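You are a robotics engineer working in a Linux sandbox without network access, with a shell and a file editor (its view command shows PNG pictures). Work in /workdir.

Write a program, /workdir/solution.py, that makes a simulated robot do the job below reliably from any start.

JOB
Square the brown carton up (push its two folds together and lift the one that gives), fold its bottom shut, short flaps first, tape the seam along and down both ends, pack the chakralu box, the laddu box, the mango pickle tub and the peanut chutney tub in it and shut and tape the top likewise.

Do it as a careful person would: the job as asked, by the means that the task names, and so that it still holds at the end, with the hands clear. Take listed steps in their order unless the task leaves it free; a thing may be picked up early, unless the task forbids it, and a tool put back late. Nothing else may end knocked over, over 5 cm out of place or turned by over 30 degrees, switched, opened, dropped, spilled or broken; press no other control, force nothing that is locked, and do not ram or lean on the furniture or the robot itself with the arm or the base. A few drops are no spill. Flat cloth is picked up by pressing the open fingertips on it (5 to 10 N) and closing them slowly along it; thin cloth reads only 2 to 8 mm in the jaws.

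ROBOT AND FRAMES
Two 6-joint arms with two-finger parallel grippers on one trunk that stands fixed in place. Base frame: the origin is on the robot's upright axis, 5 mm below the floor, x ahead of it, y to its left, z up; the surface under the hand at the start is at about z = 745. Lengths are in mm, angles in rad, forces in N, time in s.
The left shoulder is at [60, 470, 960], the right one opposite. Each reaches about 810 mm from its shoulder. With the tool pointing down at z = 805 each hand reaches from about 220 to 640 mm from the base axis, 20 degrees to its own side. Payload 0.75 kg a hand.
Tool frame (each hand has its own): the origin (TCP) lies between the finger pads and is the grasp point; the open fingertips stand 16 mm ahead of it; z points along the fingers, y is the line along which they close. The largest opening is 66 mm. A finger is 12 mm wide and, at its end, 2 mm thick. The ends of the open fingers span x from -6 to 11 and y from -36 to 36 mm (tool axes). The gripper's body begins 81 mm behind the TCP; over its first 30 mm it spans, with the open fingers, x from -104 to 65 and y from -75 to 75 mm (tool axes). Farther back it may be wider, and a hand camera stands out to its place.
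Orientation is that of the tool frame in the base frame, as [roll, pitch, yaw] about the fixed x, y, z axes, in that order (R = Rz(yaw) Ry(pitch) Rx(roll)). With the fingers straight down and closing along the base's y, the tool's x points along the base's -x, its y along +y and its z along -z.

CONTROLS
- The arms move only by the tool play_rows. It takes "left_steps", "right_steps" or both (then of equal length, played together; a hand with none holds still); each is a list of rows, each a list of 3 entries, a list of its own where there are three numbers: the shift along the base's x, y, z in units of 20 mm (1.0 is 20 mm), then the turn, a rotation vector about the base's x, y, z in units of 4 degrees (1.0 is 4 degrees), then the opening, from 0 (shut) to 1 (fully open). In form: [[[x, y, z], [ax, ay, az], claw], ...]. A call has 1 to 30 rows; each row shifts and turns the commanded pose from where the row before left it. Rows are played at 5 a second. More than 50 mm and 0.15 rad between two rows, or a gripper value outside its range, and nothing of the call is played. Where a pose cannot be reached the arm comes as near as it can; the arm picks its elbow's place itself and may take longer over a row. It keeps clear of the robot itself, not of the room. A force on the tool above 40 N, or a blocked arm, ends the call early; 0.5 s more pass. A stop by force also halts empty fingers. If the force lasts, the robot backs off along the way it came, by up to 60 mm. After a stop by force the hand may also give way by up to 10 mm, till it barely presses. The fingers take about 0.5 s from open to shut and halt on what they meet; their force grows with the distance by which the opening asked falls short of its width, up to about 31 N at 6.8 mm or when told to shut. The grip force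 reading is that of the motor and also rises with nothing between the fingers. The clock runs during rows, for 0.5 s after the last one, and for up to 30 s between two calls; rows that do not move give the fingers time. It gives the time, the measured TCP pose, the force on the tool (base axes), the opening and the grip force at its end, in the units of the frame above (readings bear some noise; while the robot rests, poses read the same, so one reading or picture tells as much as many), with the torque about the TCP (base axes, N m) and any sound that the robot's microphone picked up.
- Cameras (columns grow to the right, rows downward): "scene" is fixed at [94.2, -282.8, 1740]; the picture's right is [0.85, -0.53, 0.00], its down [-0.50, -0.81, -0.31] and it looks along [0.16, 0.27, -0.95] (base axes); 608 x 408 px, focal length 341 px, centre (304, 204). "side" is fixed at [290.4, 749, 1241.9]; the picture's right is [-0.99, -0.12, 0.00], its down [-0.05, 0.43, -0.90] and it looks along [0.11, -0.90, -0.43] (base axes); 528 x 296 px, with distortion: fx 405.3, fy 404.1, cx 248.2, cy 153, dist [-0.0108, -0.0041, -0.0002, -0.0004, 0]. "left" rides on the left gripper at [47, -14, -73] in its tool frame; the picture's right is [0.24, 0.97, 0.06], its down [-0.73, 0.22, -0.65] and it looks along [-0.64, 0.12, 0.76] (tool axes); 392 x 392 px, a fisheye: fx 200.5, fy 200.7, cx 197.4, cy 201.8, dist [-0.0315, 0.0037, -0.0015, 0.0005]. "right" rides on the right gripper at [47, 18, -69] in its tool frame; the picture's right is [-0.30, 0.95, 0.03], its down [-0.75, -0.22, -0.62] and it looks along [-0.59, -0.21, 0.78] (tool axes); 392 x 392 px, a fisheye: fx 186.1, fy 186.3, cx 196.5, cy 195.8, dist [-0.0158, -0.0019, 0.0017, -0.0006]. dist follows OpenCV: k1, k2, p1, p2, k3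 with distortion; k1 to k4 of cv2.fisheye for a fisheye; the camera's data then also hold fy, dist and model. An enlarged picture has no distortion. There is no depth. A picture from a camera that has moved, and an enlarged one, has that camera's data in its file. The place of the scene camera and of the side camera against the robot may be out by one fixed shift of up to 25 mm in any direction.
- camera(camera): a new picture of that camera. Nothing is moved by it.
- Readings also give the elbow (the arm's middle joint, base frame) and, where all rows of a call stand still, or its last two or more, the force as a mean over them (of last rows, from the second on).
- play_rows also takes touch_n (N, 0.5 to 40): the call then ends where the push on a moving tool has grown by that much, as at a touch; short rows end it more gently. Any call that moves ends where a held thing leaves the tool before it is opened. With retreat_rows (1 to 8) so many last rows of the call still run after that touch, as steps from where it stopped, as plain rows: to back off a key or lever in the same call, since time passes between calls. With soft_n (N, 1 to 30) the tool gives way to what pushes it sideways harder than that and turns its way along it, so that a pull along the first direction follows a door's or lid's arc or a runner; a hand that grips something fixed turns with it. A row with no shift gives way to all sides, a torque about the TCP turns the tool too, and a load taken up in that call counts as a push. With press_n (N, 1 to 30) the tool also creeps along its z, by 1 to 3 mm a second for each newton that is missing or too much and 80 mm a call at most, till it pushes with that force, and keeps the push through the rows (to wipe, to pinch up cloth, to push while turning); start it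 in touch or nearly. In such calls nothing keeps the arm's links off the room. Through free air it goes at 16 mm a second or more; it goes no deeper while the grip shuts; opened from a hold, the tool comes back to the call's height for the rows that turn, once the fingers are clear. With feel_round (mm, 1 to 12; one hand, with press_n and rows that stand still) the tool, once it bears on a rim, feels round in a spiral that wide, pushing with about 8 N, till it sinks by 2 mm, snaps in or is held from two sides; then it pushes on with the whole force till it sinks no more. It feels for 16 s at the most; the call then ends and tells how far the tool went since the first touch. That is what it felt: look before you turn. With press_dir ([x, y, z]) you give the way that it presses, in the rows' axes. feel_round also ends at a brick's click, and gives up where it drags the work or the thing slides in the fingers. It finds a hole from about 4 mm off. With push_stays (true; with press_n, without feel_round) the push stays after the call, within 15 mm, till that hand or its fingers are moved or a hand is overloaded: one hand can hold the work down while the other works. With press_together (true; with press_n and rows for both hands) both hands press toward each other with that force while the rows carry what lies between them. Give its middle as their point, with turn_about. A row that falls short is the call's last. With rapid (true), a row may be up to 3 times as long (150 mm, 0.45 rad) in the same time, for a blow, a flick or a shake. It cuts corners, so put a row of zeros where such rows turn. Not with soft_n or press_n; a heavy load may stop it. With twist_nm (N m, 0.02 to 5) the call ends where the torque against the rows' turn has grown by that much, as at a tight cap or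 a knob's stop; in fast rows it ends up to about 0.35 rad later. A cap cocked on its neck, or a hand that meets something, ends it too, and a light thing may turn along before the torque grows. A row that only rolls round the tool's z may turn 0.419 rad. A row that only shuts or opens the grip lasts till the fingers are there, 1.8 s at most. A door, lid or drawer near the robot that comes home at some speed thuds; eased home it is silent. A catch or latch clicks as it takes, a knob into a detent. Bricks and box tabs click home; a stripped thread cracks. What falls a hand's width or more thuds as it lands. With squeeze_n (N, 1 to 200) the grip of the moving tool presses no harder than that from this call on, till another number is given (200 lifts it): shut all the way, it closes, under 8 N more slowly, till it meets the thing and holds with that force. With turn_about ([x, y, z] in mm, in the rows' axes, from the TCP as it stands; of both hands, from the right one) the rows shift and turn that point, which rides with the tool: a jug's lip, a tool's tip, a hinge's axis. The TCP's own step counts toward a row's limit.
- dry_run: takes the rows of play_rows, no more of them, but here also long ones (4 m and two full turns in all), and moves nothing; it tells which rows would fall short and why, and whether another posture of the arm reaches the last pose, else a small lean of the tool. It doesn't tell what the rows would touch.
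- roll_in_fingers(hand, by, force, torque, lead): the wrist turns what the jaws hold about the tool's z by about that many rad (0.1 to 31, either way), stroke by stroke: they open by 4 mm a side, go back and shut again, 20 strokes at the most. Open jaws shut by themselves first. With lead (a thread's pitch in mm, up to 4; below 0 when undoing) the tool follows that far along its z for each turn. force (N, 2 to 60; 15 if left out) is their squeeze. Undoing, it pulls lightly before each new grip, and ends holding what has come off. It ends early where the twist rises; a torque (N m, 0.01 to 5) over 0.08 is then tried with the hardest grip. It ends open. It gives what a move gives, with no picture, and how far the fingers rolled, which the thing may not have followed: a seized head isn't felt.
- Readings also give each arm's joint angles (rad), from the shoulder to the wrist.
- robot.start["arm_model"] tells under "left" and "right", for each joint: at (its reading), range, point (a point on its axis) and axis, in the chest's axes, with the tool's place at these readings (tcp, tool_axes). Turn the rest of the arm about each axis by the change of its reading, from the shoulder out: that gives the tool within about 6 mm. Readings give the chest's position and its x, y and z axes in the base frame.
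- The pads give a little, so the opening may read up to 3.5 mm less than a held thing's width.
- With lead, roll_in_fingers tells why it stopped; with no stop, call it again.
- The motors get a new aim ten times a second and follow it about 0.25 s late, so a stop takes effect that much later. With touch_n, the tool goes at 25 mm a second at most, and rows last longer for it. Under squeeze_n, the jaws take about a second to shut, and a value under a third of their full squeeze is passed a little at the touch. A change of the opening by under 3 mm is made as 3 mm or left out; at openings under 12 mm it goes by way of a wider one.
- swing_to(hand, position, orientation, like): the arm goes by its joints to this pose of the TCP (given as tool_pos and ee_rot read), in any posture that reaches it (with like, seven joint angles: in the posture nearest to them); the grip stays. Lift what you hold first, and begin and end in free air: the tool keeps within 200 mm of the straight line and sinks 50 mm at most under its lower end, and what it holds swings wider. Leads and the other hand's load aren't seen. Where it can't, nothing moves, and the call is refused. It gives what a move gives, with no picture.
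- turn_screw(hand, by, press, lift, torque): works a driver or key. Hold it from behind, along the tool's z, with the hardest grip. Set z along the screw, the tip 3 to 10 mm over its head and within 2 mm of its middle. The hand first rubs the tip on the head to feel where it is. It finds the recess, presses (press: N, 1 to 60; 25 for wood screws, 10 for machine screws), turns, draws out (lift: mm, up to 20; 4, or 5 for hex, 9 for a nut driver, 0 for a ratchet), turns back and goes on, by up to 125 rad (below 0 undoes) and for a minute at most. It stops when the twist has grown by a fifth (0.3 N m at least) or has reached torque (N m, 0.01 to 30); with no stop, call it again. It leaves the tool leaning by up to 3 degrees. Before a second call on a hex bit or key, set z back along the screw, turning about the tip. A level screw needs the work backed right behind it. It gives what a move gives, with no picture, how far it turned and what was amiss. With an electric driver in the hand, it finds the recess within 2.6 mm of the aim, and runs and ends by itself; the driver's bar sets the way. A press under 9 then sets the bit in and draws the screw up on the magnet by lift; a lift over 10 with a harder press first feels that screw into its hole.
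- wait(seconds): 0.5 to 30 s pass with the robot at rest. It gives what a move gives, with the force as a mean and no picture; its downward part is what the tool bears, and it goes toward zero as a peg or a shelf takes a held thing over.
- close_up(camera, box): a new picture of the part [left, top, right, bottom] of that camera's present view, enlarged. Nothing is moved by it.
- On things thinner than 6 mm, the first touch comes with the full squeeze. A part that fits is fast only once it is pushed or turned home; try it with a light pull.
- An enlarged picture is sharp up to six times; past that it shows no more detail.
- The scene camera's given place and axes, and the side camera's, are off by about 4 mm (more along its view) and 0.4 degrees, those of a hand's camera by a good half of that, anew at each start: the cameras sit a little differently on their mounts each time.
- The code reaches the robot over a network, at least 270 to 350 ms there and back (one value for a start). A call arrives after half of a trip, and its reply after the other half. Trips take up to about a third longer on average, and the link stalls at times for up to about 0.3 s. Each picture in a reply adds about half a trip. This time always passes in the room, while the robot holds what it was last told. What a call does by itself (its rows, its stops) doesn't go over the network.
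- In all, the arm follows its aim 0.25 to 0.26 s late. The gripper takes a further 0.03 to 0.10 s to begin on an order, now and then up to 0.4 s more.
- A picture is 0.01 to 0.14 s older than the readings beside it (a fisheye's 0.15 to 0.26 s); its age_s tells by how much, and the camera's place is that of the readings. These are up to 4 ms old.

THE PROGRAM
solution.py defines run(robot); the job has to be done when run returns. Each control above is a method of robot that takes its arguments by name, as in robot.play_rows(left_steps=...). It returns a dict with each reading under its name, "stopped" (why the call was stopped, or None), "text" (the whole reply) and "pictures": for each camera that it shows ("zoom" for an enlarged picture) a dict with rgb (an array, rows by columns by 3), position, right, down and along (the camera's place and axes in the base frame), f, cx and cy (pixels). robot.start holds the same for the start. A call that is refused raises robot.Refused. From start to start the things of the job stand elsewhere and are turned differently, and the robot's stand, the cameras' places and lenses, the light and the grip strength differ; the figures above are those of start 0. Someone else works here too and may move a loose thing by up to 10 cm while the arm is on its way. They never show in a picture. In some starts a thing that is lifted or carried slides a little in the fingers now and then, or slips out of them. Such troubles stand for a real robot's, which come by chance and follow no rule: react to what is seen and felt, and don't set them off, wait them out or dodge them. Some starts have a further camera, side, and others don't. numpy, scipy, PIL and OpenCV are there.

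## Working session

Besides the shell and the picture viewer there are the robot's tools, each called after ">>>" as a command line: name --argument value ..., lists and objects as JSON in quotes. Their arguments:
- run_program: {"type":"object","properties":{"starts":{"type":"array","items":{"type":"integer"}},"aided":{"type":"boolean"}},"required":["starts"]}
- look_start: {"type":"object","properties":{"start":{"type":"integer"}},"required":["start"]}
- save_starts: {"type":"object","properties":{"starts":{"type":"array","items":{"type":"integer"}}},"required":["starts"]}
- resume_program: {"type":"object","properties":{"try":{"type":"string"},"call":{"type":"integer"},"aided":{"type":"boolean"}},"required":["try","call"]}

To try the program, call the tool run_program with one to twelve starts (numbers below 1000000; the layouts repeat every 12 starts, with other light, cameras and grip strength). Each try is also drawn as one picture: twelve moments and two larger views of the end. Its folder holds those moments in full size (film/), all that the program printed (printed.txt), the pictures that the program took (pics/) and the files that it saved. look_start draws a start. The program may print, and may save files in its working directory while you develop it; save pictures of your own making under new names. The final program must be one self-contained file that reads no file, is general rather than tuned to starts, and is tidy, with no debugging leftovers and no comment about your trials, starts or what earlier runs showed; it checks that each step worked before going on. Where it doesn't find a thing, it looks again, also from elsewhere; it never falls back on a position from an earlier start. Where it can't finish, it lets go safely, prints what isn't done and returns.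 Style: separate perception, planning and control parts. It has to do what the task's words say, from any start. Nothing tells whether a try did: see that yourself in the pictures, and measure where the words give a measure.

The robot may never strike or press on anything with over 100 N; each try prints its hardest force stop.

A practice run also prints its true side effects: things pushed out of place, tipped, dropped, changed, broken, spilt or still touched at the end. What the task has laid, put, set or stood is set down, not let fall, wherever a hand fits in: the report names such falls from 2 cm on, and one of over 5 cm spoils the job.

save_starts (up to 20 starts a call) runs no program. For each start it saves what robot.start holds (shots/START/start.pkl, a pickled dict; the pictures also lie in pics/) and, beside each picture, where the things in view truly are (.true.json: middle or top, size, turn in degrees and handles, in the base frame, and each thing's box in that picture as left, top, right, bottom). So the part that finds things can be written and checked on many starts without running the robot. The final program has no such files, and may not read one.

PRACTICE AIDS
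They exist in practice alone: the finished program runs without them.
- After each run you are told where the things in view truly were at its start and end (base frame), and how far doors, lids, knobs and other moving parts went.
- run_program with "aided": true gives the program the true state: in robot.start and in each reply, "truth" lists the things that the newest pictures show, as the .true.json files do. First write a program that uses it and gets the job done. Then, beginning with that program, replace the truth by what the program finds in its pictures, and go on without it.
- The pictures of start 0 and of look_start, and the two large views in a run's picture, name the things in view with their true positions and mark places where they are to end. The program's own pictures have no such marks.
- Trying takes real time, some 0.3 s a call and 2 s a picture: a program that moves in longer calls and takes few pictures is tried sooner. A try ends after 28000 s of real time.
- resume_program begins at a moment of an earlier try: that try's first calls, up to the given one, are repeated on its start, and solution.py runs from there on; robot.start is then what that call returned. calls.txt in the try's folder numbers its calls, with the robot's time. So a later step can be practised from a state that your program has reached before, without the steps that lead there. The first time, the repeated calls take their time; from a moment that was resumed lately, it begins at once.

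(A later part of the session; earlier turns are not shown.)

View /workdir/v/all.png

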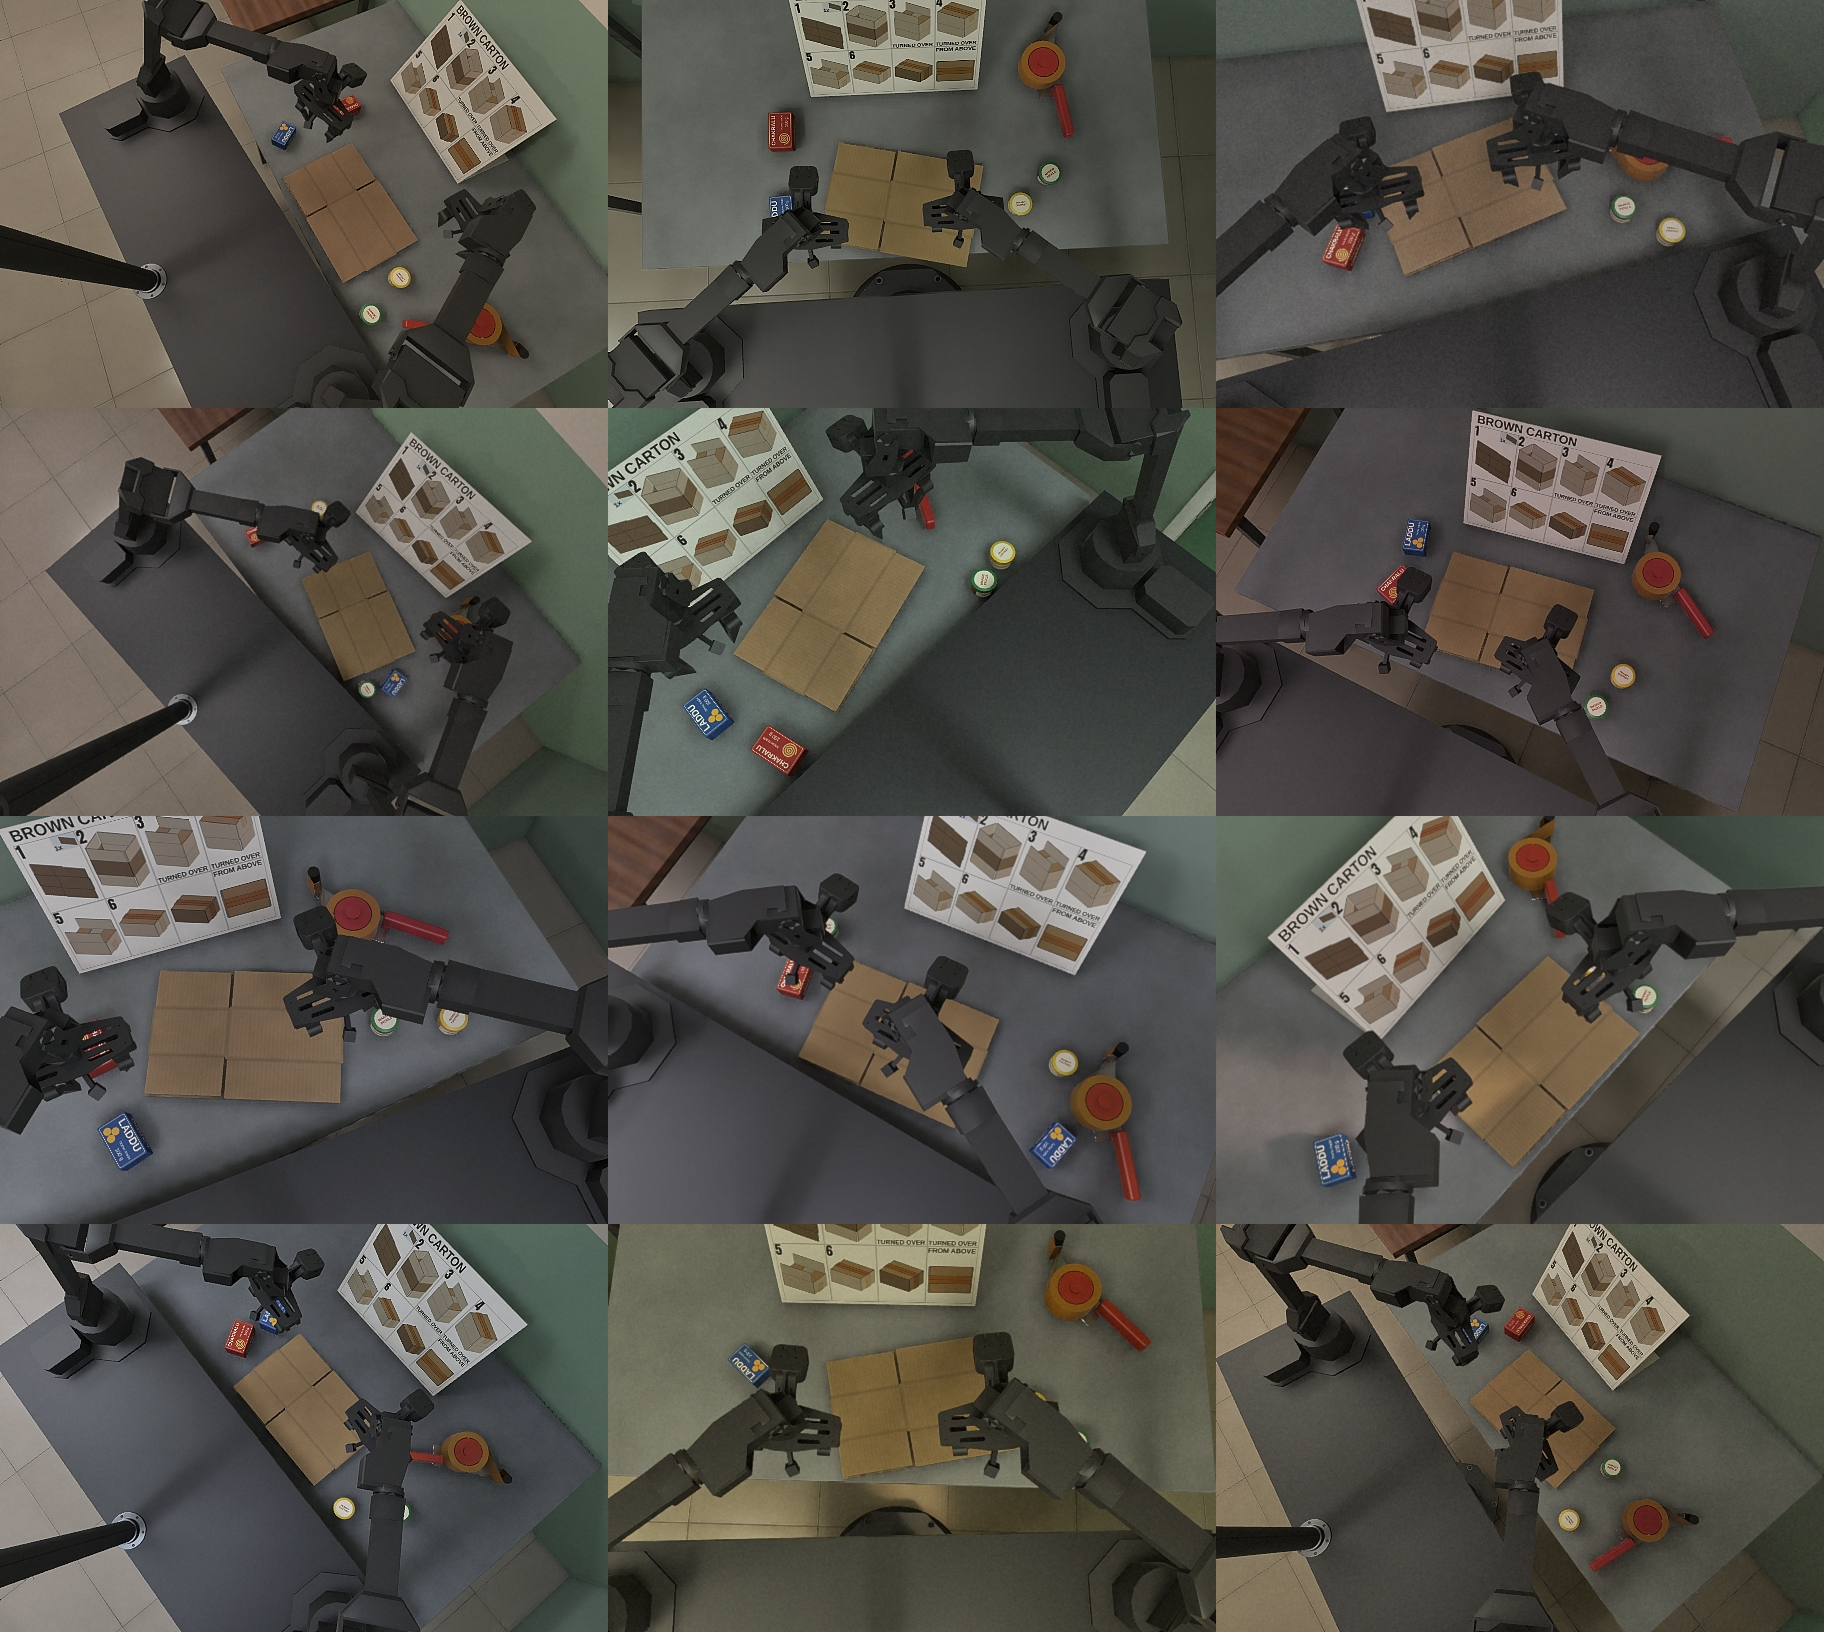

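```bash
cd /workdir; python3 -c "
import json,glob
for i in range(12):
    T={}
    for f in sorted(glob.glob(f'shots/{i}/pics/*.true.json')):
        for x in json.load(open(f))['things']: T[x['name']]=x
    print('==',i)
    for n in ['brown carton','brown carton inside','chakralu box','laddu box','mango pickle tub','peanut chutney tub','red tape gun','brown carton left wall','brown carton back wall','brown carton right wall']:
        if n in T: print({k:v for k,v in T[n].items() if k not in('box','moves','shut_open')})
    print([n for n in T if 'carton' not in n])
"; python3 -c "
import sys,pkgutil
print([m.name for m in pkgutil.iter_modules() if 'site-packages' in str(m.module_finder)])"; which gcc g++ cc
```

```text
== 0
{'name': 'brown carton', 'centre': [362.0, -12.0, 747.0], 'size': [220.0, 101.0, 4.0], 'yaw': -93.0, 'tilt': 0, 'foot_top_z': [745.0, 749.0]}
{'name': 'brown carton inside', 'top': [317.0, -10.0, 824.0], 'size': [208.0, 138.0], 'yaw': -93.0}
{'name': 'chakralu box', 'centre': [543.0, 200.0, 763.0], 'size': [81.0, 52.0, 36.0], 'yaw': 178.0, 'tilt': 0, 'foot_top_z': [745.0, 781.0]}
{'name': 'laddu box', 'centre': [318.0, 220.0, 762.0], 'size': [76.0, 50.0, 34.0], 'yaw': -150.0, 'tilt': 0, 'foot_top_z': [745.0, 779.0]}
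{'name': 'mango pickle tub', 'centre': [238.0, -368.0, 765.0], 'size': [56.0, 56.0, 40.0], 'yaw': -81.0, 'tilt': 0, 'foot_top_z': [745.0, 785.0]}
{'name': 'peanut chutney tub', 'centre': [361.0, -332.0, 765.0], 'size': [56.0, 56.0, 40.0], 'yaw': -88.0, 'tilt': 0, 'foot_top_z': [745.0, 785.0]}
{'name': 'red tape gun', 'centre': [429.0, -516.0, 774.0], 'size': [307.0, 125.0, 58.0], 'yaw': -39.0, 'tilt': 0, 'foot_top_z': [745.0, 803.0], 'handles': [[345.0, -471.0, 774.0]]}
{'name': 'brown carton left wall', 'centre': [363.0, 23.0, 753.0], 'axis': [-1.0, 0.05, 0.0], 'pivot': [360.0, -52.0, 754.0], 'now': 2.0}
{'name': 'brown carton back wall', 'centre': [355.0, -162.0, 756.0], 'axis': [-1.0, 0.05, 0.0], 'pivot': [349.0, -272.0, 754.0], 'now': 178.0}
['chakralu box', 'laddu box', 'mango pickle tub', 'peanut chutney tub', 'red tape gun']
== 1
{'name': 'brown carton', 'centre': [414.0, 67.0, 738.0], 'size': [220.0, 101.0, 4.0], 'yaw': -104.0, 'tilt': 0, 'foot_top_z': [736.0, 740.0]}
{'name': 'brown carton inside', 'top': [370.0, 77.0, 815.0], 'size': [208.0, 138.0], 'yaw': -104.0}
{'name': 'chakralu box', 'centre': [590.0, 280.0, 756.0], 'size': [90.0, 58.0, 40.0], 'yaw': -1.0, 'tilt': 0, 'foot_top_z': [736.0, 776.0]}
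{'name': 'laddu box', 'centre': [387.0, 285.0, 755.0], 'size': [85.0, 55.0, 38.0], 'yaw': 2.0, 'tilt': 0, 'foot_top_z': [736.0, 774.0]}
{'name': 'mango pickle tub', 'centre': [445.0, -371.0, 756.0], 'size': [55.0, 55.0, 39.0], 'yaw': -57.0, 'tilt': 0, 'foot_top_z': [736.0, 775.0]}
{'name': 'peanut chutney tub', 'centre': [375.0, -293.0, 756.0], 'size': [55.0, 55.0, 39.0], 'yaw': -87.0, 'tilt': 0, 'foot_top_z': [736.0, 775.0]}
{'name': 'brown carton left wall', 'centre': [422.0, 101.0, 744.0], 'axis': [-0.97, 0.23, 0.0], 'pivot': [404.0, 28.0, 745.0], 'now': 2.0}
{'name': 'brown carton back wall', 'centre': [379.0, -79.0, 747.0], 'axis': [-0.97, 0.23, 0.0], 'pivot': [353.0, -186.0, 745.0], 'now': 178.0}
['chakralu box', 'laddu box', 'mango pickle tub', 'peanut chutney tub']
== 2
{'name': 'brown carton', 'centre': [437.0, 61.0, 743.0], 'size': [220.0, 101.0, 4.0], 'yaw': -82.0, 'tilt': 0, 'foot_top_z': [741.0, 744.0]}
{'name': 'brown carton inside', 'top': [393.0, 54.0, 819.0], 'size': [208.0, 138.0], 'yaw': -82.0}
{'name': 'chakralu box', 'centre': [386.0, 256.0, 759.0], 'size': [82.0, 53.0, 37.0], 'yaw': -31.0, 'tilt': 0, 'foot_top_z': [741.0, 778.0]}
{'name': 'laddu box', 'centre': [482.0, 213.0, 758.0], 'size': [77.0, 50.0, 35.0], 'yaw': 0.0, 'tilt': 0, 'foot_top_z': [741.0, 776.0]}
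{'name': 'mango pickle tub', 'centre': [313.0, -324.0, 760.0], 'size': [53.0, 53.0, 39.0], 'yaw': -91.0, 'tilt': 0, 'foot_top_z': [741.0, 780.0]}
{'name': 'peanut chutney tub', 'centre': [239.0, -401.0, 760.0], 'size': [53.0, 53.0, 39.0], 'yaw': -112.0, 'tilt': 0, 'foot_top_z': [741.0, 780.0]}
{'name': 'red tape gun', 'centre': [419.0, -451.0, 770.0], 'size': [307.0, 125.0, 58.0], 'yaw': 74.0, 'tilt': 0, 'foot_top_z': [741.0, 799.0], 'handles': [[411.0, -546.0, 770.0]]}
{'name': 'brown carton left wall', 'centre': [432.0, 95.0, 749.0], 'axis': [-0.99, -0.14, 0.0], 'pivot': [443.0, 21.0, 750.0], 'now': 2.0}
{'name': 'brown carton back wall', 'centre': [459.0, -88.0, 752.0], 'axis': [-0.99, -0.14, 0.0], 'pivot': [475.0, -197.0, 750.0], 'now': 178.0}
['chakralu box', 'laddu box', 'mango pickle tub', 'peanut chutney tub', 'red tape gun']
== 3
{'name': 'brown carton', 'centre': [403.0, -88.0, 738.0], 'size': [220.0, 101.0, 4.0], 'yaw': -111.0, 'tilt': 0, 'foot_top_z': [736.0, 740.0]}
{'name': 'brown carton inside', 'top': [361.0, -72.0, 815.0], 'size': [208.0, 138.0], 'yaw': -111.0}
{'name': 'chakralu box', 'centre': [324.0, 263.0, 754.0], 'size': [81.0, 53.0, 36.0], 'yaw': -19.0, 'tilt': 0, 'foot_top_z': [736.0, 772.0]}
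{'name': 'laddu box', 'centre': [302.0, -395.0, 753.0], 'size': [76.0, 50.0, 34.0], 'yaw': -170.0, 'tilt': 0, 'foot_top_z': [736.0, 771.0]}
{'name': 'mango pickle tub', 'centre': [227.0, -347.0, 755.0], 'size': [54.0, 54.0, 38.0], 'yaw': -100.0, 'tilt': 0, 'foot_top_z': [736.0, 775.0]}
{'name': 'peanut chutney tub', 'centre': [530.0, 184.0, 755.0], 'size': [54.0, 54.0, 38.0], 'yaw': -77.0, 'tilt': 0, 'foot_top_z': [736.0, 775.0]}
{'name': 'red tape gun', 'centre': [537.0, -444.0, 765.0], 'size': [307.0, 125.0, 58.0], 'yaw': 44.0, 'tilt': 0, 'foot_top_z': [736.0, 794.0], 'handles': [[481.0, -522.0, 765.0]]}
{'name': 'brown carton left wall', 'centre': [415.0, -55.0, 744.0], 'axis': [-0.93, 0.36, 0.0], 'pivot': [388.0, -126.0, 745.0], 'now': 2.0}
{'name': 'brown carton back wall', 'centre': [349.0, -228.0, 747.0], 'axis': [-0.93, 0.36, 0.0], 'pivot': [310.0, -331.0, 745.0], 'now': 178.0}
['chakralu box', 'laddu box', 'mango pickle tub', 'peanut chutney tub', 'red tape gun']
== 4
{'name': 'brown carton', 'centre': [389.0, 53.0, 740.0], 'size': [220.0, 101.0, 4.0], 'yaw': -73.0, 'tilt': 0, 'foot_top_z': [738.0, 742.0]}
{'name': 'brown carton inside', 'top': [346.0, 40.0, 817.0], 'size': [208.0, 138.0], 'yaw': -73.0}
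{'name': 'chakralu box', 'centre': [255.0, 243.0, 757.0], 'size': [86.0, 55.0, 38.0], 'yaw': 15.0, 'tilt': 0, 'foot_top_z': [738.0, 777.0]}
{'name': 'laddu box', 'centre': [404.0, 298.0, 756.0], 'size': [80.0, 52.0, 36.0], 'yaw': -2.0, 'tilt': 0, 'foot_top_z': [738.0, 775.0]}
{'name': 'mango pickle tub', 'centre': [225.0, -286.0, 758.0], 'size': [54.0, 54.0, 39.0], 'yaw': -56.0, 'tilt': 0, 'foot_top_z': [738.0, 777.0]}
{'name': 'peanut chutney tub', 'centre': [243.0, -365.0, 758.0], 'size': [54.0, 54.0, 39.0], 'yaw': -86.0, 'tilt': 0, 'foot_top_z': [738.0, 777.0]}
{'name': 'brown carton left wall', 'centre': [379.0, 87.0, 747.0], 'axis': [-0.96, -0.29, 0.0], 'pivot': [400.0, 15.0, 747.0], 'now': 2.0}
{'name': 'brown carton back wall', 'centre': [433.0, -90.0, 749.0], 'axis': [-0.96, -0.29, 0.0], 'pivot': [465.0, -195.0, 747.0], 'now': 178.0}
['chakralu box', 'laddu box', 'mango pickle tub', 'peanut chutney tub']
== 5
{'name': 'brown carton inside', 'top': [422.0, 76.0, 817.0], 'size': [208.0, 138.0], 'yaw': -80.0}
{'name': 'chakralu box', 'centre': [428.0, 282.0, 758.0], 'size': [88.0, 57.0, 39.0], 'yaw': -16.0, 'tilt': 0, 'foot_top_z': [738.0, 777.0]}
{'name': 'laddu box', 'centre': [561.0, 305.0, 757.0], 'size': [83.0, 54.0, 37.0], 'yaw': 19.0, 'tilt': 0, 'foot_top_z': [738.0, 775.0]}
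{'name': 'mango pickle tub', 'centre': [372.0, -268.0, 757.0], 'size': [54.0, 54.0, 38.0], 'yaw': -38.0, 'tilt': 0, 'foot_top_z': [738.0, 777.0]}
{'name': 'peanut chutney tub', 'centre': [465.0, -295.0, 757.0], 'size': [54.0, 54.0, 38.0], 'yaw': -96.0, 'tilt': 0, 'foot_top_z': [738.0, 777.0]}
{'name': 'brown carton left wall', 'centre': [461.0, 118.0, 746.0], 'axis': [-0.99, -0.17, 0.0], 'pivot': [473.0, 44.0, 747.0], 'now': 2.0}
{'name': 'brown carton back wall', 'centre': [491.0, -65.0, 749.0], 'axis': [-0.99, -0.17, 0.0], 'pivot': [509.0, -173.0, 747.0], 'now': 178.0}
{'name': 'brown carton right wall', 'centre': [497.0, -100.0, 742.0], 'axis': [-0.99, -0.17, 0.0], 'pivot': [485.0, -25.0, 742.0], 'now': 2.0}
['chakralu box', 'laddu box', 'mango pickle tub', 'peanut chutney tub']
== 6
{'name': 'brown carton', 'centre': [452.0, 68.0, 746.0], 'size': [220.0, 101.0, 4.0], 'yaw': -113.0, 'tilt': 0, 'foot_top_z': [744.0, 748.0]}
{'name': 'brown carton inside', 'top': [411.0, 85.0, 823.0], 'size': [208.0, 138.0], 'yaw': -113.0}
{'name': 'chakralu box', 'centre': [493.0, 277.0, 765.0], 'size': [91.0, 59.0, 41.0], 'yaw': -174.0, 'tilt': 0, 'foot_top_z': [744.0, 785.0]}
{'name': 'laddu box', 'centre': [307.0, 266.0, 763.0], 'size': [86.0, 56.0, 39.0], 'yaw': -167.0, 'tilt': 0, 'foot_top_z': [744.0, 783.0]}
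{'name': 'mango pickle tub', 'centre': [349.0, -254.0, 764.0], 'size': [53.0, 53.0, 39.0], 'yaw': -78.0, 'tilt': 0, 'foot_top_z': [744.0, 784.0]}
{'name': 'peanut chutney tub', 'centre': [306.0, -375.0, 764.0], 'size': [53.0, 53.0, 39.0], 'yaw': -58.0, 'tilt': 0, 'foot_top_z': [744.0, 784.0]}
{'name': 'red tape gun', 'centre': [550.0, -310.0, 773.0], 'size': [307.0, 125.0, 58.0], 'yaw': 48.0, 'tilt': 0, 'foot_top_z': [744.0, 802.0], 'handles': [[501.0, -391.0, 773.0]]}
{'name': 'brown carton left wall', 'centre': [466.0, 100.0, 752.0], 'axis': [-0.92, 0.39, 0.0], 'pivot': [437.0, 31.0, 753.0], 'now': 2.0}
{'name': 'brown carton back wall', 'centre': [394.0, -70.0, 755.0], 'axis': [-0.92, 0.39, 0.0], 'pivot': [351.0, -171.0, 753.0], 'now': 178.0}
['chakralu box', 'laddu box', 'mango pickle tub', 'peanut chutney tub', 'red tape gun']
== 7
{'name': 'brown carton', 'centre': [339.0, 80.0, 740.0], 'size': [220.0, 101.0, 4.0], 'yaw': -84.0, 'tilt': 0, 'foot_top_z': [738.0, 742.0]}
{'name': 'brown carton inside', 'top': [295.0, 76.0, 817.0], 'size': [208.0, 138.0], 'yaw': -84.0}
{'name': 'chakralu box', 'centre': [352.0, 273.0, 757.0], 'size': [84.0, 54.0, 37.0], 'yaw': 14.0, 'tilt': 0, 'foot_top_z': [738.0, 776.0]}
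{'name': 'laddu box', 'centre': [308.0, -376.0, 756.0], 'size': [79.0, 51.0, 35.0], 'yaw': 166.0, 'tilt': 0, 'foot_top_z': [738.0, 774.0]}
{'name': 'mango pickle tub', 'centre': [484.0, 275.0, 758.0], 'size': [53.0, 53.0, 40.0], 'yaw': -62.0, 'tilt': 0, 'foot_top_z': [738.0, 778.0]}
{'name': 'peanut chutney tub', 'centre': [468.0, -323.0, 758.0], 'size': [53.0, 53.0, 40.0], 'yaw': -86.0, 'tilt': 0, 'foot_top_z': [738.0, 778.0]}
{'name': 'brown carton left wall', 'centre': [336.0, 115.0, 747.0], 'axis': [-0.99, -0.1, 0.0], 'pivot': [343.0, 40.0, 748.0], 'now': 2.0}
{'name': 'brown carton back wall', 'centre': [354.0, -69.0, 749.0], 'axis': [-0.99, -0.1, 0.0], 'pivot': [365.0, -178.0, 747.0], 'now': 178.0}
['chakralu box', 'laddu box', 'mango pickle tub', 'peanut chutney tub']
== 8
{'name': 'brown carton inside', 'top': [355.0, 38.0, 809.0], 'size': [208.0, 138.0], 'yaw': -87.0}
{'name': 'chakralu box', 'centre': [411.0, 295.0, 750.0], 'size': [86.0, 56.0, 39.0], 'yaw': -8.0, 'tilt': 0, 'foot_top_z': [731.0, 770.0]}
{'name': 'laddu box', 'centre': [504.0, 370.0, 749.0], 'size': [81.0, 53.0, 37.0], 'yaw': -25.0, 'tilt': 0, 'foot_top_z': [731.0, 768.0]}
{'name': 'mango pickle tub', 'centre': [329.0, -281.0, 750.0], 'size': [53.0, 53.0, 38.0], 'yaw': -72.0, 'tilt': 0, 'foot_top_z': [731.0, 769.0]}
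{'name': 'peanut chutney tub', 'centre': [447.0, -258.0, 750.0], 'size': [53.0, 53.0, 38.0], 'yaw': -67.0, 'tilt': 0, 'foot_top_z': [731.0, 769.0]}
{'name': 'brown carton left wall', 'centre': [397.0, 75.0, 739.0], 'axis': [-1.0, -0.05, 0.0], 'pivot': [401.0, 0.0, 740.0], 'now': 2.0}
{'name': 'brown carton back wall', 'centre': [406.0, -110.0, 742.0], 'axis': [-1.0, -0.05, 0.0], 'pivot': [411.0, -219.0, 740.0], 'now': 178.0}
{'name': 'brown carton right wall', 'centre': [408.0, -145.0, 735.0], 'axis': [-1.0, -0.05, 0.0], 'pivot': [404.0, -70.0, 734.0], 'now': 2.0}
['chakralu box', 'laddu box', 'mango pickle tub', 'peanut chutney tub']
== 9
{'name': 'brown carton', 'centre': [337.0, 58.0, 737.0], 'size': [220.0, 101.0, 4.0], 'yaw': -89.0, 'tilt': 0, 'foot_top_z': [735.0, 738.0]}
{'name': 'brown carton inside', 'top': [293.0, 57.0, 813.0], 'size': [208.0, 138.0], 'yaw': -89.0}
{'name': 'chakralu box', 'centre': [312.0, 256.0, 755.0], 'size': [89.0, 58.0, 40.0], 'yaw': 34.0, 'tilt': 0, 'foot_top_z': [735.0, 775.0]}
{'name': 'laddu box', 'centre': [430.0, 250.0, 754.0], 'size': [84.0, 55.0, 38.0], 'yaw': 27.0, 'tilt': 0, 'foot_top_z': [735.0, 773.0]}
{'name': 'mango pickle tub', 'centre': [353.0, -395.0, 754.0], 'size': [56.0, 56.0, 38.0], 'yaw': -113.0, 'tilt': 0, 'foot_top_z': [735.0, 773.0]}
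{'name': 'peanut chutney tub', 'centre': [242.0, -296.0, 754.0], 'size': [56.0, 56.0, 38.0], 'yaw': -69.0, 'tilt': 0, 'foot_top_z': [735.0, 773.0]}
{'name': 'red tape gun', 'centre': [560.0, -366.0, 764.0], 'size': [307.0, 125.0, 58.0], 'yaw': -45.0, 'tilt': 0, 'foot_top_z': [735.0, 793.0], 'handles': [[482.0, -312.0, 764.0]]}
{'name': 'brown carton left wall', 'centre': [336.0, 93.0, 743.0], 'axis': [-1.0, -0.02, 0.0], 'pivot': [338.0, 18.0, 744.0], 'now': 2.0}
{'name': 'brown carton back wall', 'centre': [341.0, -92.0, 746.0], 'axis': [-1.0, -0.02, 0.0], 'pivot': [344.0, -202.0, 744.0], 'now': 178.0}
['chakralu box', 'laddu box', 'mango pickle tub', 'peanut chutney tub', 'red tape gun']
== 10
{'name': 'brown carton inside', 'top': [387.0, -11.0, 816.0], 'size': [208.0, 138.0], 'yaw': -82.0}
{'name': 'chakralu box', 'centre': [413.0, 253.0, 756.0], 'size': [82.0, 53.0, 37.0], 'yaw': 13.0, 'tilt': 0, 'foot_top_z': [737.0, 774.0]}
{'name': 'laddu box', 'centre': [531.0, 275.0, 755.0], 'size': [77.0, 50.0, 35.0], 'yaw': 45.0, 'tilt': 0, 'foot_top_z': [737.0, 772.0]}
{'name': 'mango pickle tub', 'centre': [351.0, -387.0, 757.0], 'size': [56.0, 56.0, 39.0], 'yaw': -74.0, 'tilt': 0, 'foot_top_z': [737.0, 776.0]}
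{'name': 'peanut chutney tub', 'centre': [430.0, -307.0, 757.0], 'size': [56.0, 56.0, 39.0], 'yaw': -84.0, 'tilt': 0, 'foot_top_z': [737.0, 776.0]}
{'name': 'brown carton left wall', 'centre': [426.0, 31.0, 746.0], 'axis': [-0.99, -0.15, 0.0], 'pivot': [437.0, -44.0, 746.0], 'now': 2.0}
{'name': 'brown carton back wall', 'centre': [453.0, -152.0, 748.0], 'axis': [-0.99, -0.15, 0.0], 'pivot': [469.0, -261.0, 746.0], 'now': 178.0}
{'name': 'brown carton right wall', 'centre': [458.0, -187.0, 742.0], 'axis': [-0.99, -0.15, 0.0], 'pivot': [447.0, -113.0, 741.0], 'now': 2.0}
['chakralu box', 'laddu box', 'mango pickle tub', 'peanut chutney tub']
== 11
{'name': 'brown carton', 'centre': [446.0, 51.0, 744.0], 'size': [220.0, 101.0, 4.0], 'yaw': -79.0, 'tilt': 0, 'foot_top_z': [742.0, 745.0]}
{'name': 'brown carton inside', 'top': [402.0, 43.0, 820.0], 'size': [208.0, 138.0], 'yaw': -79.0}
{'name': 'chakralu box', 'centre': [569.0, 262.0, 762.0], 'size': [88.0, 57.0, 39.0], 'yaw': -157.0, 'tilt': 0, 'foot_top_z': [742.0, 781.0]}
{'name': 'laddu box', 'centre': [435.0, 315.0, 760.0], 'size': [83.0, 54.0, 37.0], 'yaw': -155.0, 'tilt': 0, 'foot_top_z': [742.0, 779.0]}
{'name': 'mango pickle tub', 'centre': [531.0, -264.0, 761.0], 'size': [55.0, 55.0, 39.0], 'yaw': -56.0, 'tilt': 0, 'foot_top_z': [742.0, 781.0]}
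{'name': 'peanut chutney tub', 'centre': [350.0, -313.0, 761.0], 'size': [55.0, 55.0, 39.0], 'yaw': -83.0, 'tilt': 0, 'foot_top_z': [742.0, 781.0]}
{'name': 'red tape gun', 'centre': [482.0, -432.0, 771.0], 'size': [307.0, 125.0, 58.0], 'yaw': -3.0, 'tilt': 0, 'foot_top_z': [742.0, 800.0], 'handles': [[387.0, -445.0, 771.0]]}
{'name': 'brown carton left wall', 'centre': [440.0, 85.0, 750.0], 'axis': [-0.98, -0.18, 0.0], 'pivot': [453.0, 12.0, 751.0], 'now': 2.0}
{'name': 'brown carton back wall', 'centre': [474.0, -96.0, 753.0], 'axis': [-0.98, -0.18, 0.0], 'pivot': [494.0, -205.0, 751.0], 'now': 178.0}
['chakralu box', 'laddu box', 'mango pickle tub', 'peanut chutney tub', 'red tape gun']
['OpenGL', 'PIL', 'absl', 'etils', 'fsspec', 'glfw', 'importlib_resources', 'mujoco', 'numpy', 'scipy', 'typing_extensions', 'zipp']which: no gcc in (/usr/local/sbin:/usr/local/bin:/usr/sbin:/usr/bin:/sbin:/bin)
which: no g++ in (/usr/local/sbin:/usr/local/bin:/usr/sbin:/usr/bin:/sbin:/bin)
which: no cc in (/usr/local/sbin:/usr/local/bin:/usr/sbin:/usr/bin:/sbin:/bin)
```

>>> run_program --starts '[1]' --aided true

```text
start 1: the program ran to its end; ended at 8 s after 9 calls; force stops 0; side effects: none; picture: runs/002_start1/film.png
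truly, at the start (base frame, mm): brown carton middle [414.0, 67.0, 738.0], turned -104.0 degrees; chakralu box middle [590.0, 280.0, 756.0], turned -1.0 degrees; brown carton inside top [370.0, 77.0, 815.0], turned -104.0 degrees; laddu box middle [387.0, 285.0, 755.0], turned 2.0 degrees; mango pickle tub middle [445.0, -371.0, 756.0], turned -57.0 degrees; peanut chutney tub middle [375.0, -293.0, 756.0], turned -87.0 degrees; brown carton back wall middle [379.0, -79.0, 747.0], turned to 178.0 degrees (shut 90.0, open 0.0); brown carton back bottom flap middle [292.0, -58.0, 747.0], turned to 0.0 degrees (shut 90.0, open 0.0); brown carton back top flap middle [465.0, -100.0, 747.0], turned to 0.0 degrees (shut 90.0, open 0.0); brown carton left bottom flap middle [339.0, 121.0, 744.0], turned to 0.0 degrees (shut 90.0, open 0.0); brown carton front bottom flap middle [327.0, 87.0, 738.0], turned to 0.0 degrees (shut 90.0, open 0.0); brown carton left wall middle [422.0, 101.0, 744.0], turned to 2.0 degrees (shut 90.0, open 0.0); brown carton front top flap middle [500.0, 46.0, 738.0], turned to 0.0 degrees (shut 90.0, open 0.0); brown carton left top flap middle [505.0, 81.0, 744.0], turned to 0.0 degrees (shut 90.0, open 0.0)
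truly, at the end (base frame, mm): brown carton middle [414.0, 67.0, 738.0], turned -104.0 degrees; chakralu box middle [590.0, 280.0, 756.0], turned -1.0 degrees; brown carton inside top [370.0, 77.0, 815.0], turned -104.0 degrees; laddu box middle [387.0, 285.0, 755.0], turned 2.0 degrees; mango pickle tub middle [445.0, -371.0, 756.0], turned -57.0 degrees; peanut chutney tub middle [375.0, -293.0, 756.0], turned -87.0 degrees; brown carton right wall middle [370.0, -114.0, 740.0], turned to 2.0 degrees (shut 90.0, open 0.0); brown carton back top flap middle [465.0, -100.0, 747.0], turned to 0.0 degrees (shut 90.0, open 0.0); brown carton back wall middle [379.0, -79.0, 747.0], turned to 178.0 degrees (shut 90.0, open 0.0); brown carton right bottom flap middle [288.0, -93.0, 740.0], turned to -0.0 degrees (shut 90.0, open 0.0); brown carton back bottom flap middle [292.0, -58.0, 747.0], turned to 0.0 degrees (shut 90.0, open 0.0); red tape gun middle [683.0, -388.0, 765.0], turned 8.0 degrees; brown carton left bottom flap middle [339.0, 121.0, 744.0], turned to 0.0 degrees (shut 90.0, open 0.0); brown carton front top flap middle [500.0, 46.0, 738.0], turned to 0.0 degrees (shut 90.0, open 0.0); brown carton front bottom flap middle [327.0, 87.0, 738.0], turned to 0.0 degrees (shut 90.0, open 0.0); brown carton left wall middle [422.0, 101.0, 744.0], turned to 2.0 degrees (shut 90.0, open 0.0)
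truly, parts that move: brown carton back wall turns from 90 (shut) to 0 (open) degrees: 178 at the start, 178 to 178 on the way, 178 at the end; brown carton back bottom flap turns from 90 (shut) to 0 (open) degrees: 0 at the start, 0 to 0 on the way, 0 at the end; brown carton back top flap turns from 90 (shut) to 0 (open) degrees: 0 at the start, 0 to 0 on the way, 0 at the end; brown carton left bottom flap turns from 90 (shut) to 0 (open) degrees: 0 at the start, 0 to 0 on the way, 0 at the end; brown carton front bottom flap turns from 90 (shut) to 0 (open) degrees: 0 at the start, 0 to 0 on the way, 0 at the end; brown carton left wall turns from 90 (shut) to 0 (open) degrees: 2 at the start, 2 to 2 on the way, 2 at the end; brown carton front top flap turns from 90 (shut) to 0 (open) degrees: 0 at the start, 0 to 0 on the way, 0 at the end; brown carton left top flap turns from 90 (shut) to 0 (open) degrees: 0 at the start, 0 to 0 on the way, 0 at the end
 'shut_open': [90.0, 0.0]}
{'name': 'red tape gun', 'centre': [683.0, -388.0, 765.0], 'size': [307.0, 125.0, 58.0], 'yaw': 8.0, 'tilt': 0, 'foot_top_z': [736.0, 794.0], 'handles': [[593.0, -418.0, 765.0]]}
{'name': 'brown carton left bottom flap', 'centre': [339.0, 121.0, 744.0], 'handles': [[305.0, 104.0, 745.0]], 'moves': 'turns', 'axis': [-0.23, -0.97, 0.03], 'pivot': [377.0, 112.0, 744.0], 'now': 0.0, 'shut_open': [90.0, 0.0]}
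{'name': 'brown carton front top flap', 'centre': [500.0, 46.0, 738.0], 'handles': [[529.0, 39.0, 738.0]], 'moves': 'turns', 'axis': [-0.23, -0.97, 0.0], 'pivot': [463.0, 55.0, 738.0], 'now': 0.0, 'shut_open': [90.0, 0.0]}
{'name': 'brown carton front bottom flap', 'centre': [327.0, 87.0, 738.0], 'handles': [[307.0, 129.0, 738.0]], 'moves': 'turns', 'axis': [0.23, 0.97, 0.0], 'pivot': [364.0, 78.0, 738.0], 'now': 0.0, 'shut_open': [90.0, 0.0]}
{'name': 'brown carton left wall', 'centre': [422.0, 101.0, 744.0], 'moves': 'turns', 'axis': [-0.97, 0.23, 0.0], 'pivot': [404.0, 28.0, 745.0], 'now': 2.0, 'shut_open': [90.0, 0.0]}
t: 7.0
left_tool_pos: [316.6, 320.1, 1086.8]
left_ee_rot: [3.129, -0.018, -3.141]
left_ft_force: [9.9, -6.4, 5.4]
left_mean force: [10.06, -6.34, 5.08]
left_moment: [-0.06, -0.16, 0.02]
left_gripper_width: 66.1
left_grasp_force: 0.1
left_joint angles: [0.529, -0.188, 0.0, 1.689, 0.0, 1.662, 0.527]
left_elbow: [62.0, 469.0, 1266.1]
right_tool_pos: [412.7, -279.5, 986.6]
right_ee_rot: [-3.126, -0.031, -3.14]
right_ft_force: [10.1, 6.5, 1.2]
right_mean force: [10.55, 6.32, 1.08]
right_moment: [-0.2, 0.19, 0.02]
right_gripper_width: 66.1
right_grasp_force: 0.2
right_joint angles: [0.494, 0.185, 0.0, 1.58, 0.002, 1.412, 0.492]
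right_elbow: [160.1, -416.0, 1244.0]
chest position: [0.1, -0.0, 959.8]
chest axes: [[1.0, 0.0, 0.0], [0.0, 1.0, 0.0], [0.0, 0.0, 1.0]] dict_keys(['stopped', 'text', 't', 'left_tool_pos', 'left_ee_rot', 'left_ft_force', 'left_mean force', 'left_moment', 'left_gripper_width', 'left_grasp_force', 'left_joint angles', 'left_elbow', 'right_tool_pos', 'right_ee_rot', 'right_ft_force', 'right_mean force', 'right_moment', 'right_gripper_width', 'right_grasp_force', 'right_joint angles', 'right_elbow', 'chest position', 'chest axes', 'truth', 'pictures'])
left hand would fall short: row 3, 4 (row 3: joint 5 at its end (1 is at the shoulder); short by 32.0 mm and 0.0 rad; no clear posture reaches the last pose from here) dict_keys(['stopped', 'text', 'left hand would fall short', 'truth', 'pictures'])
```

```bash
cd /workdir; ls -R runs/002_start1 | head -60; cat runs/002_start1/calls.txt; grep -v "^{'name" runs/002_start1/printed.txt | head -80; cat runs/002_start1/pics/*zoom*.json
```

```text
runs/002_start1:
calls.txt
film
film.png
pics
printed.txt
solution.py

runs/002_start1/film:
00_0s.png
01_0s.png
02_0s.png
03_5s.png
04_5s.png
05_5s.png
06_5s.png
07_5s.png
08_5s.png
09_8s.png
10_8s.png
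11_8s.png

runs/002_start1/pics:
000_left.json
000_left.png
000_right.json
000_right.png
000_scene.json
000_scene.png
000_side.json
000_side.png
001_zoom.json
001_zoom.png
002_zoom.json
002_zoom.png
003_zoom.json
003_zoom.png
004_zoom.json
004_zoom.png
005_zoom.json
005_zoom.png
008_right.json
008_right.png
1 0.2 s close_up
2 0.8 s close_up
3 1.3 s close_up
4 1.9 s close_up
5 2.5 s close_up
6 5.1 s play_rows
7 5.5 s camera
8 7.0 s wait
9 7.4 s dry_run
['Refused', 'start']
2.90 times; it has an f, cx and cy of its own {'zoom': ((408, 608, 3), 1622.7)}
2.72 times; it has an f, cx and cy of its own {'zoom': ((408, 608, 3), 1524.5)}
1.49 times; it has an f, cx and cy of its own {'zoom': ((296, 528, 3), 614.2)}
2.12 times; it has an f, cx and cy of its own {'zoom': ((296, 528, 3), 874.7)}
1.99 times; it has an f, cx and cy of its own {'zoom': ((296, 528, 3), 819.0)}
t: 5.1
left_tool_pos: [316.9, 318.8, 1087.1]
left_ee_rot: [3.131, -0.016, 3.14]
left_ft_force: [9.0, -5.6, 5.0]
left_moment: [-0.11, -0.21, 0.04]
left_gripper_width: 66.1
left_grasp_force: 0.1
left_joint angles: [0.532, -0.187, 0.0, 1.688, 0.0, 1.662, 0.531]
left_elbow: [62.0, 469.0, 1266.1]
right_tool_pos: [412.6, -279.4, 986.6]
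right_ee_rot: [-3.126, -0.031, -3.14]
right_ft_force: [11.3, 5.9, 1.5]
right_moment: [-0.17, 0.13, -0.01]
right_gripper_width: 66.1
right_grasp_force: 0.1
right_joint angles: [0.496, 0.185, 0.0, 1.58, 0.002, 1.412, 0.492]
right_elbow: [160.1, -416.0, 1244.0]
left joints allow a turn about the tool's z of: [3.491, -2.443]
right joints allow a turn about the tool's z of: [2.443, -3.491]
chest position: [0.1, -0.0, 959.8]
chest axes: [[1.0, 0.0, 0.0], [0.0, 1.0, 0.0], [0.0, 0.0, 1.0]] dict_keys(['stopped', 'text', 't', 'left_tool_pos', 'left_ee_rot', 'left_ft_force', 'left_moment', 'left_gripper_width', 'left_grasp_force', 'left_joint angles', 'left_elbow', 'right_tool_pos', 'right_ee_rot', 'right_ft_force', 'right_moment', 'right_gripper_width', 'right_grasp_force', 'right_joint angles', 'right_elbow', "left joints allow a turn about the tool's z of", "right joints allow a turn about the tool's z of", 'chest position', 'chest axes', 'truth', 'pictures']) []
taken dict_keys(['stopped', 'text', 'taken', 'truth', 'pictures'])
t: 7.0
left_tool_pos: [316.6, 320.1, 1086.8]
left_ee_rot: [3.129, -0.018, -3.141]
left_ft_force: [9.9, -6.4, 5.4]
left_mean force: [10.06, -6.34, 5.08]
left_moment: [-0.06, -0.16, 0.02]
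left_gripper_width: 66.1
left_grasp_force: 0.1
left_joint angles: [0.529, -0.188, 0.0, 1.689, 0.0, 1.662, 0.527]
left_elbow: [62.0, 469.0, 1266.1]
right_tool_pos: [412.7, -279.5, 986.6]
right_ee_rot: [-3.126, -0.031, -3.14]
right_ft_force: [10.1, 6.5, 1.2]
right_mean force: [10.55, 6.32, 1.08]
right_moment: [-0.2, 0.19, 0.02]
right_gripper_width: 66.1
right_grasp_force: 0.2
right_joint angles: [0.494, 0.185, 0.0, 1.58, 0.002, 1.412, 0.492]
right_elbow: [160.1, -416.0, 1244.0]
chest position: [0.1, -0.0, 959.8]
chest axes: [[1.0, 0.0, 0.0], [0.0, 1.0, 0.0], [0.0, 0.0, 1.0]] dict_keys(['stopped', 'text', 't', 'left_tool_pos', 'left_ee_rot', 'left_ft_force', 'left_mean force', 'left_moment', 'left_gripper_width', 'left_grasp_force', 'left_joint angles', 'left_elbow', 'right_tool_pos', 'right_ee_rot', 'right_ft_force', 'right_mean force', 'right_moment', 'right_gripper_width', 'right_grasp_force', 'right_joint angles', 'right_elbow', 'chest position', 'chest axes', 'truth', 'pictures'])
left hand would fall short: row 3, 4 (row 3: joint 5 at its end (1 is at the shoulder); short by 32.0 mm and 0.0 rad; no clear posture reaches the last pose from here) dict_keys(['stopped', 'text', 'left hand would fall short', 'truth', 'pictures'])
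{"position": [254.2, -30.2, 2129.1], "right": [-0.0612, -0.9981, 0.0], "down": [-0.9921, 0.0609, -0.1096], "along": [0.1094, -0.0067, -0.994], "f": 1622.7, "cx": 388.0, "cy": 590.6, "age_s": 0.029}{"position": [254.2, -30.2, 2129.1], "right": [-0.0612, -0.9981, 0.0], "down": [-0.9921, 0.0609, -0.1096], "along": [0.1094, -0.0067, -0.994], "f": 1524.5, "cx": -65.9, "cy": 554.9, "age_s": 0.028}{"position": [168.3, 729.6, 1244.5], "right": [-0.9417, -0.3363, 0.0], "down": [-0.1638, 0.4587, -0.8734], "along": [0.2937, -0.8225, -0.487], "f": 614.2, "cx": 414.3, "cy": 121.4, "age_s": 0.043}{"position": [168.3, 729.6, 1244.5], "right": [-0.9417, -0.3363, 0.0], "down": [-0.1638, 0.4587, -0.8734], "along": [0.2937, -0.8225, -0.487], "f": 874.7, "cx": 327.0, "cy": 173.4, "age_s": 0.022}{"position": [168.3, 729.6, 1244.5], "right": [-0.9417, -0.3363, 0.0], "down": [-0.1638, 0.4587, -0.8734], "along": [0.2937, -0.8225, -0.487], "f": 819.0, "cx": 323.0, "cy": 23.6, "age_s": 0.028}
```

View /workdir/runs/002_start1/film.png

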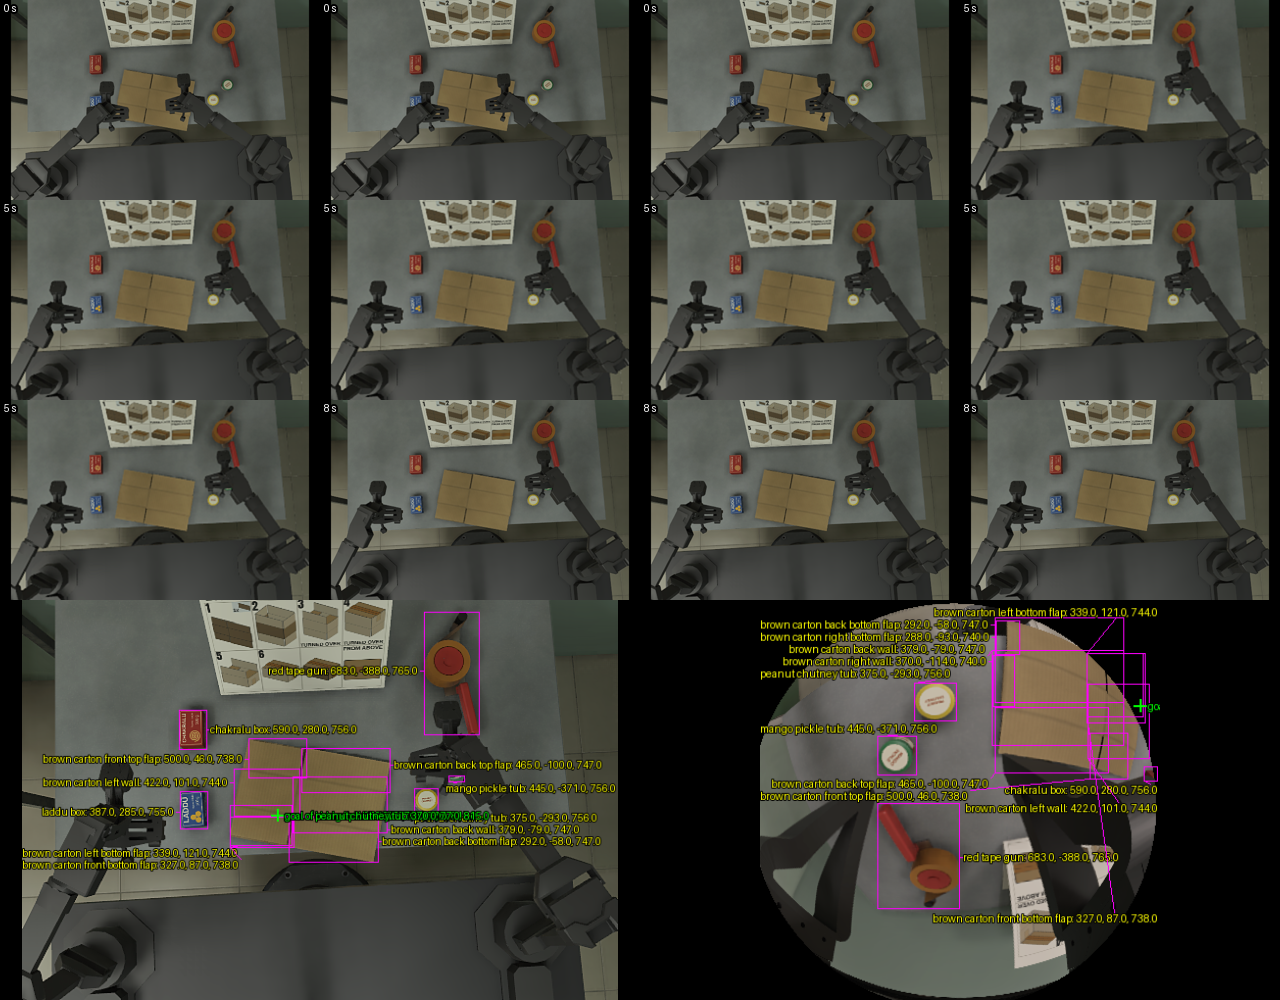

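```bash
cd /workdir; cat > mont.py <<'EOF'
import sys, numpy as np
from PIL import Image
def mont(files, out, cols=2, scale=1.0):
    ims=[Image.open(f).convert('RGB') for f in files]
    ims=[im.resize((int(im.width*scale),int(im.height*scale)),Image.LANCZOS) for im in ims]
    w=max(i.width for i in ims); h=max(i.height for i in ims)
    rows=(len(ims)+cols-1)//cols
    M=Image.new('RGB',(w*min(cols,len(ims)),h*rows))
    for k,im in enumerate(ims): M.paste(im,((k%cols)*w,(k//cols)*h))
    M.save(out)
if __name__=='__main__':
    mont(sys.argv[3:], 'v/m.png', int(sys.argv[1]), float(sys.argv[2]))
EOF
python3 mont.py 2 1.3 runs/002_start1/pics/00[1235]_zoom.png
```

```text
(no output)
```

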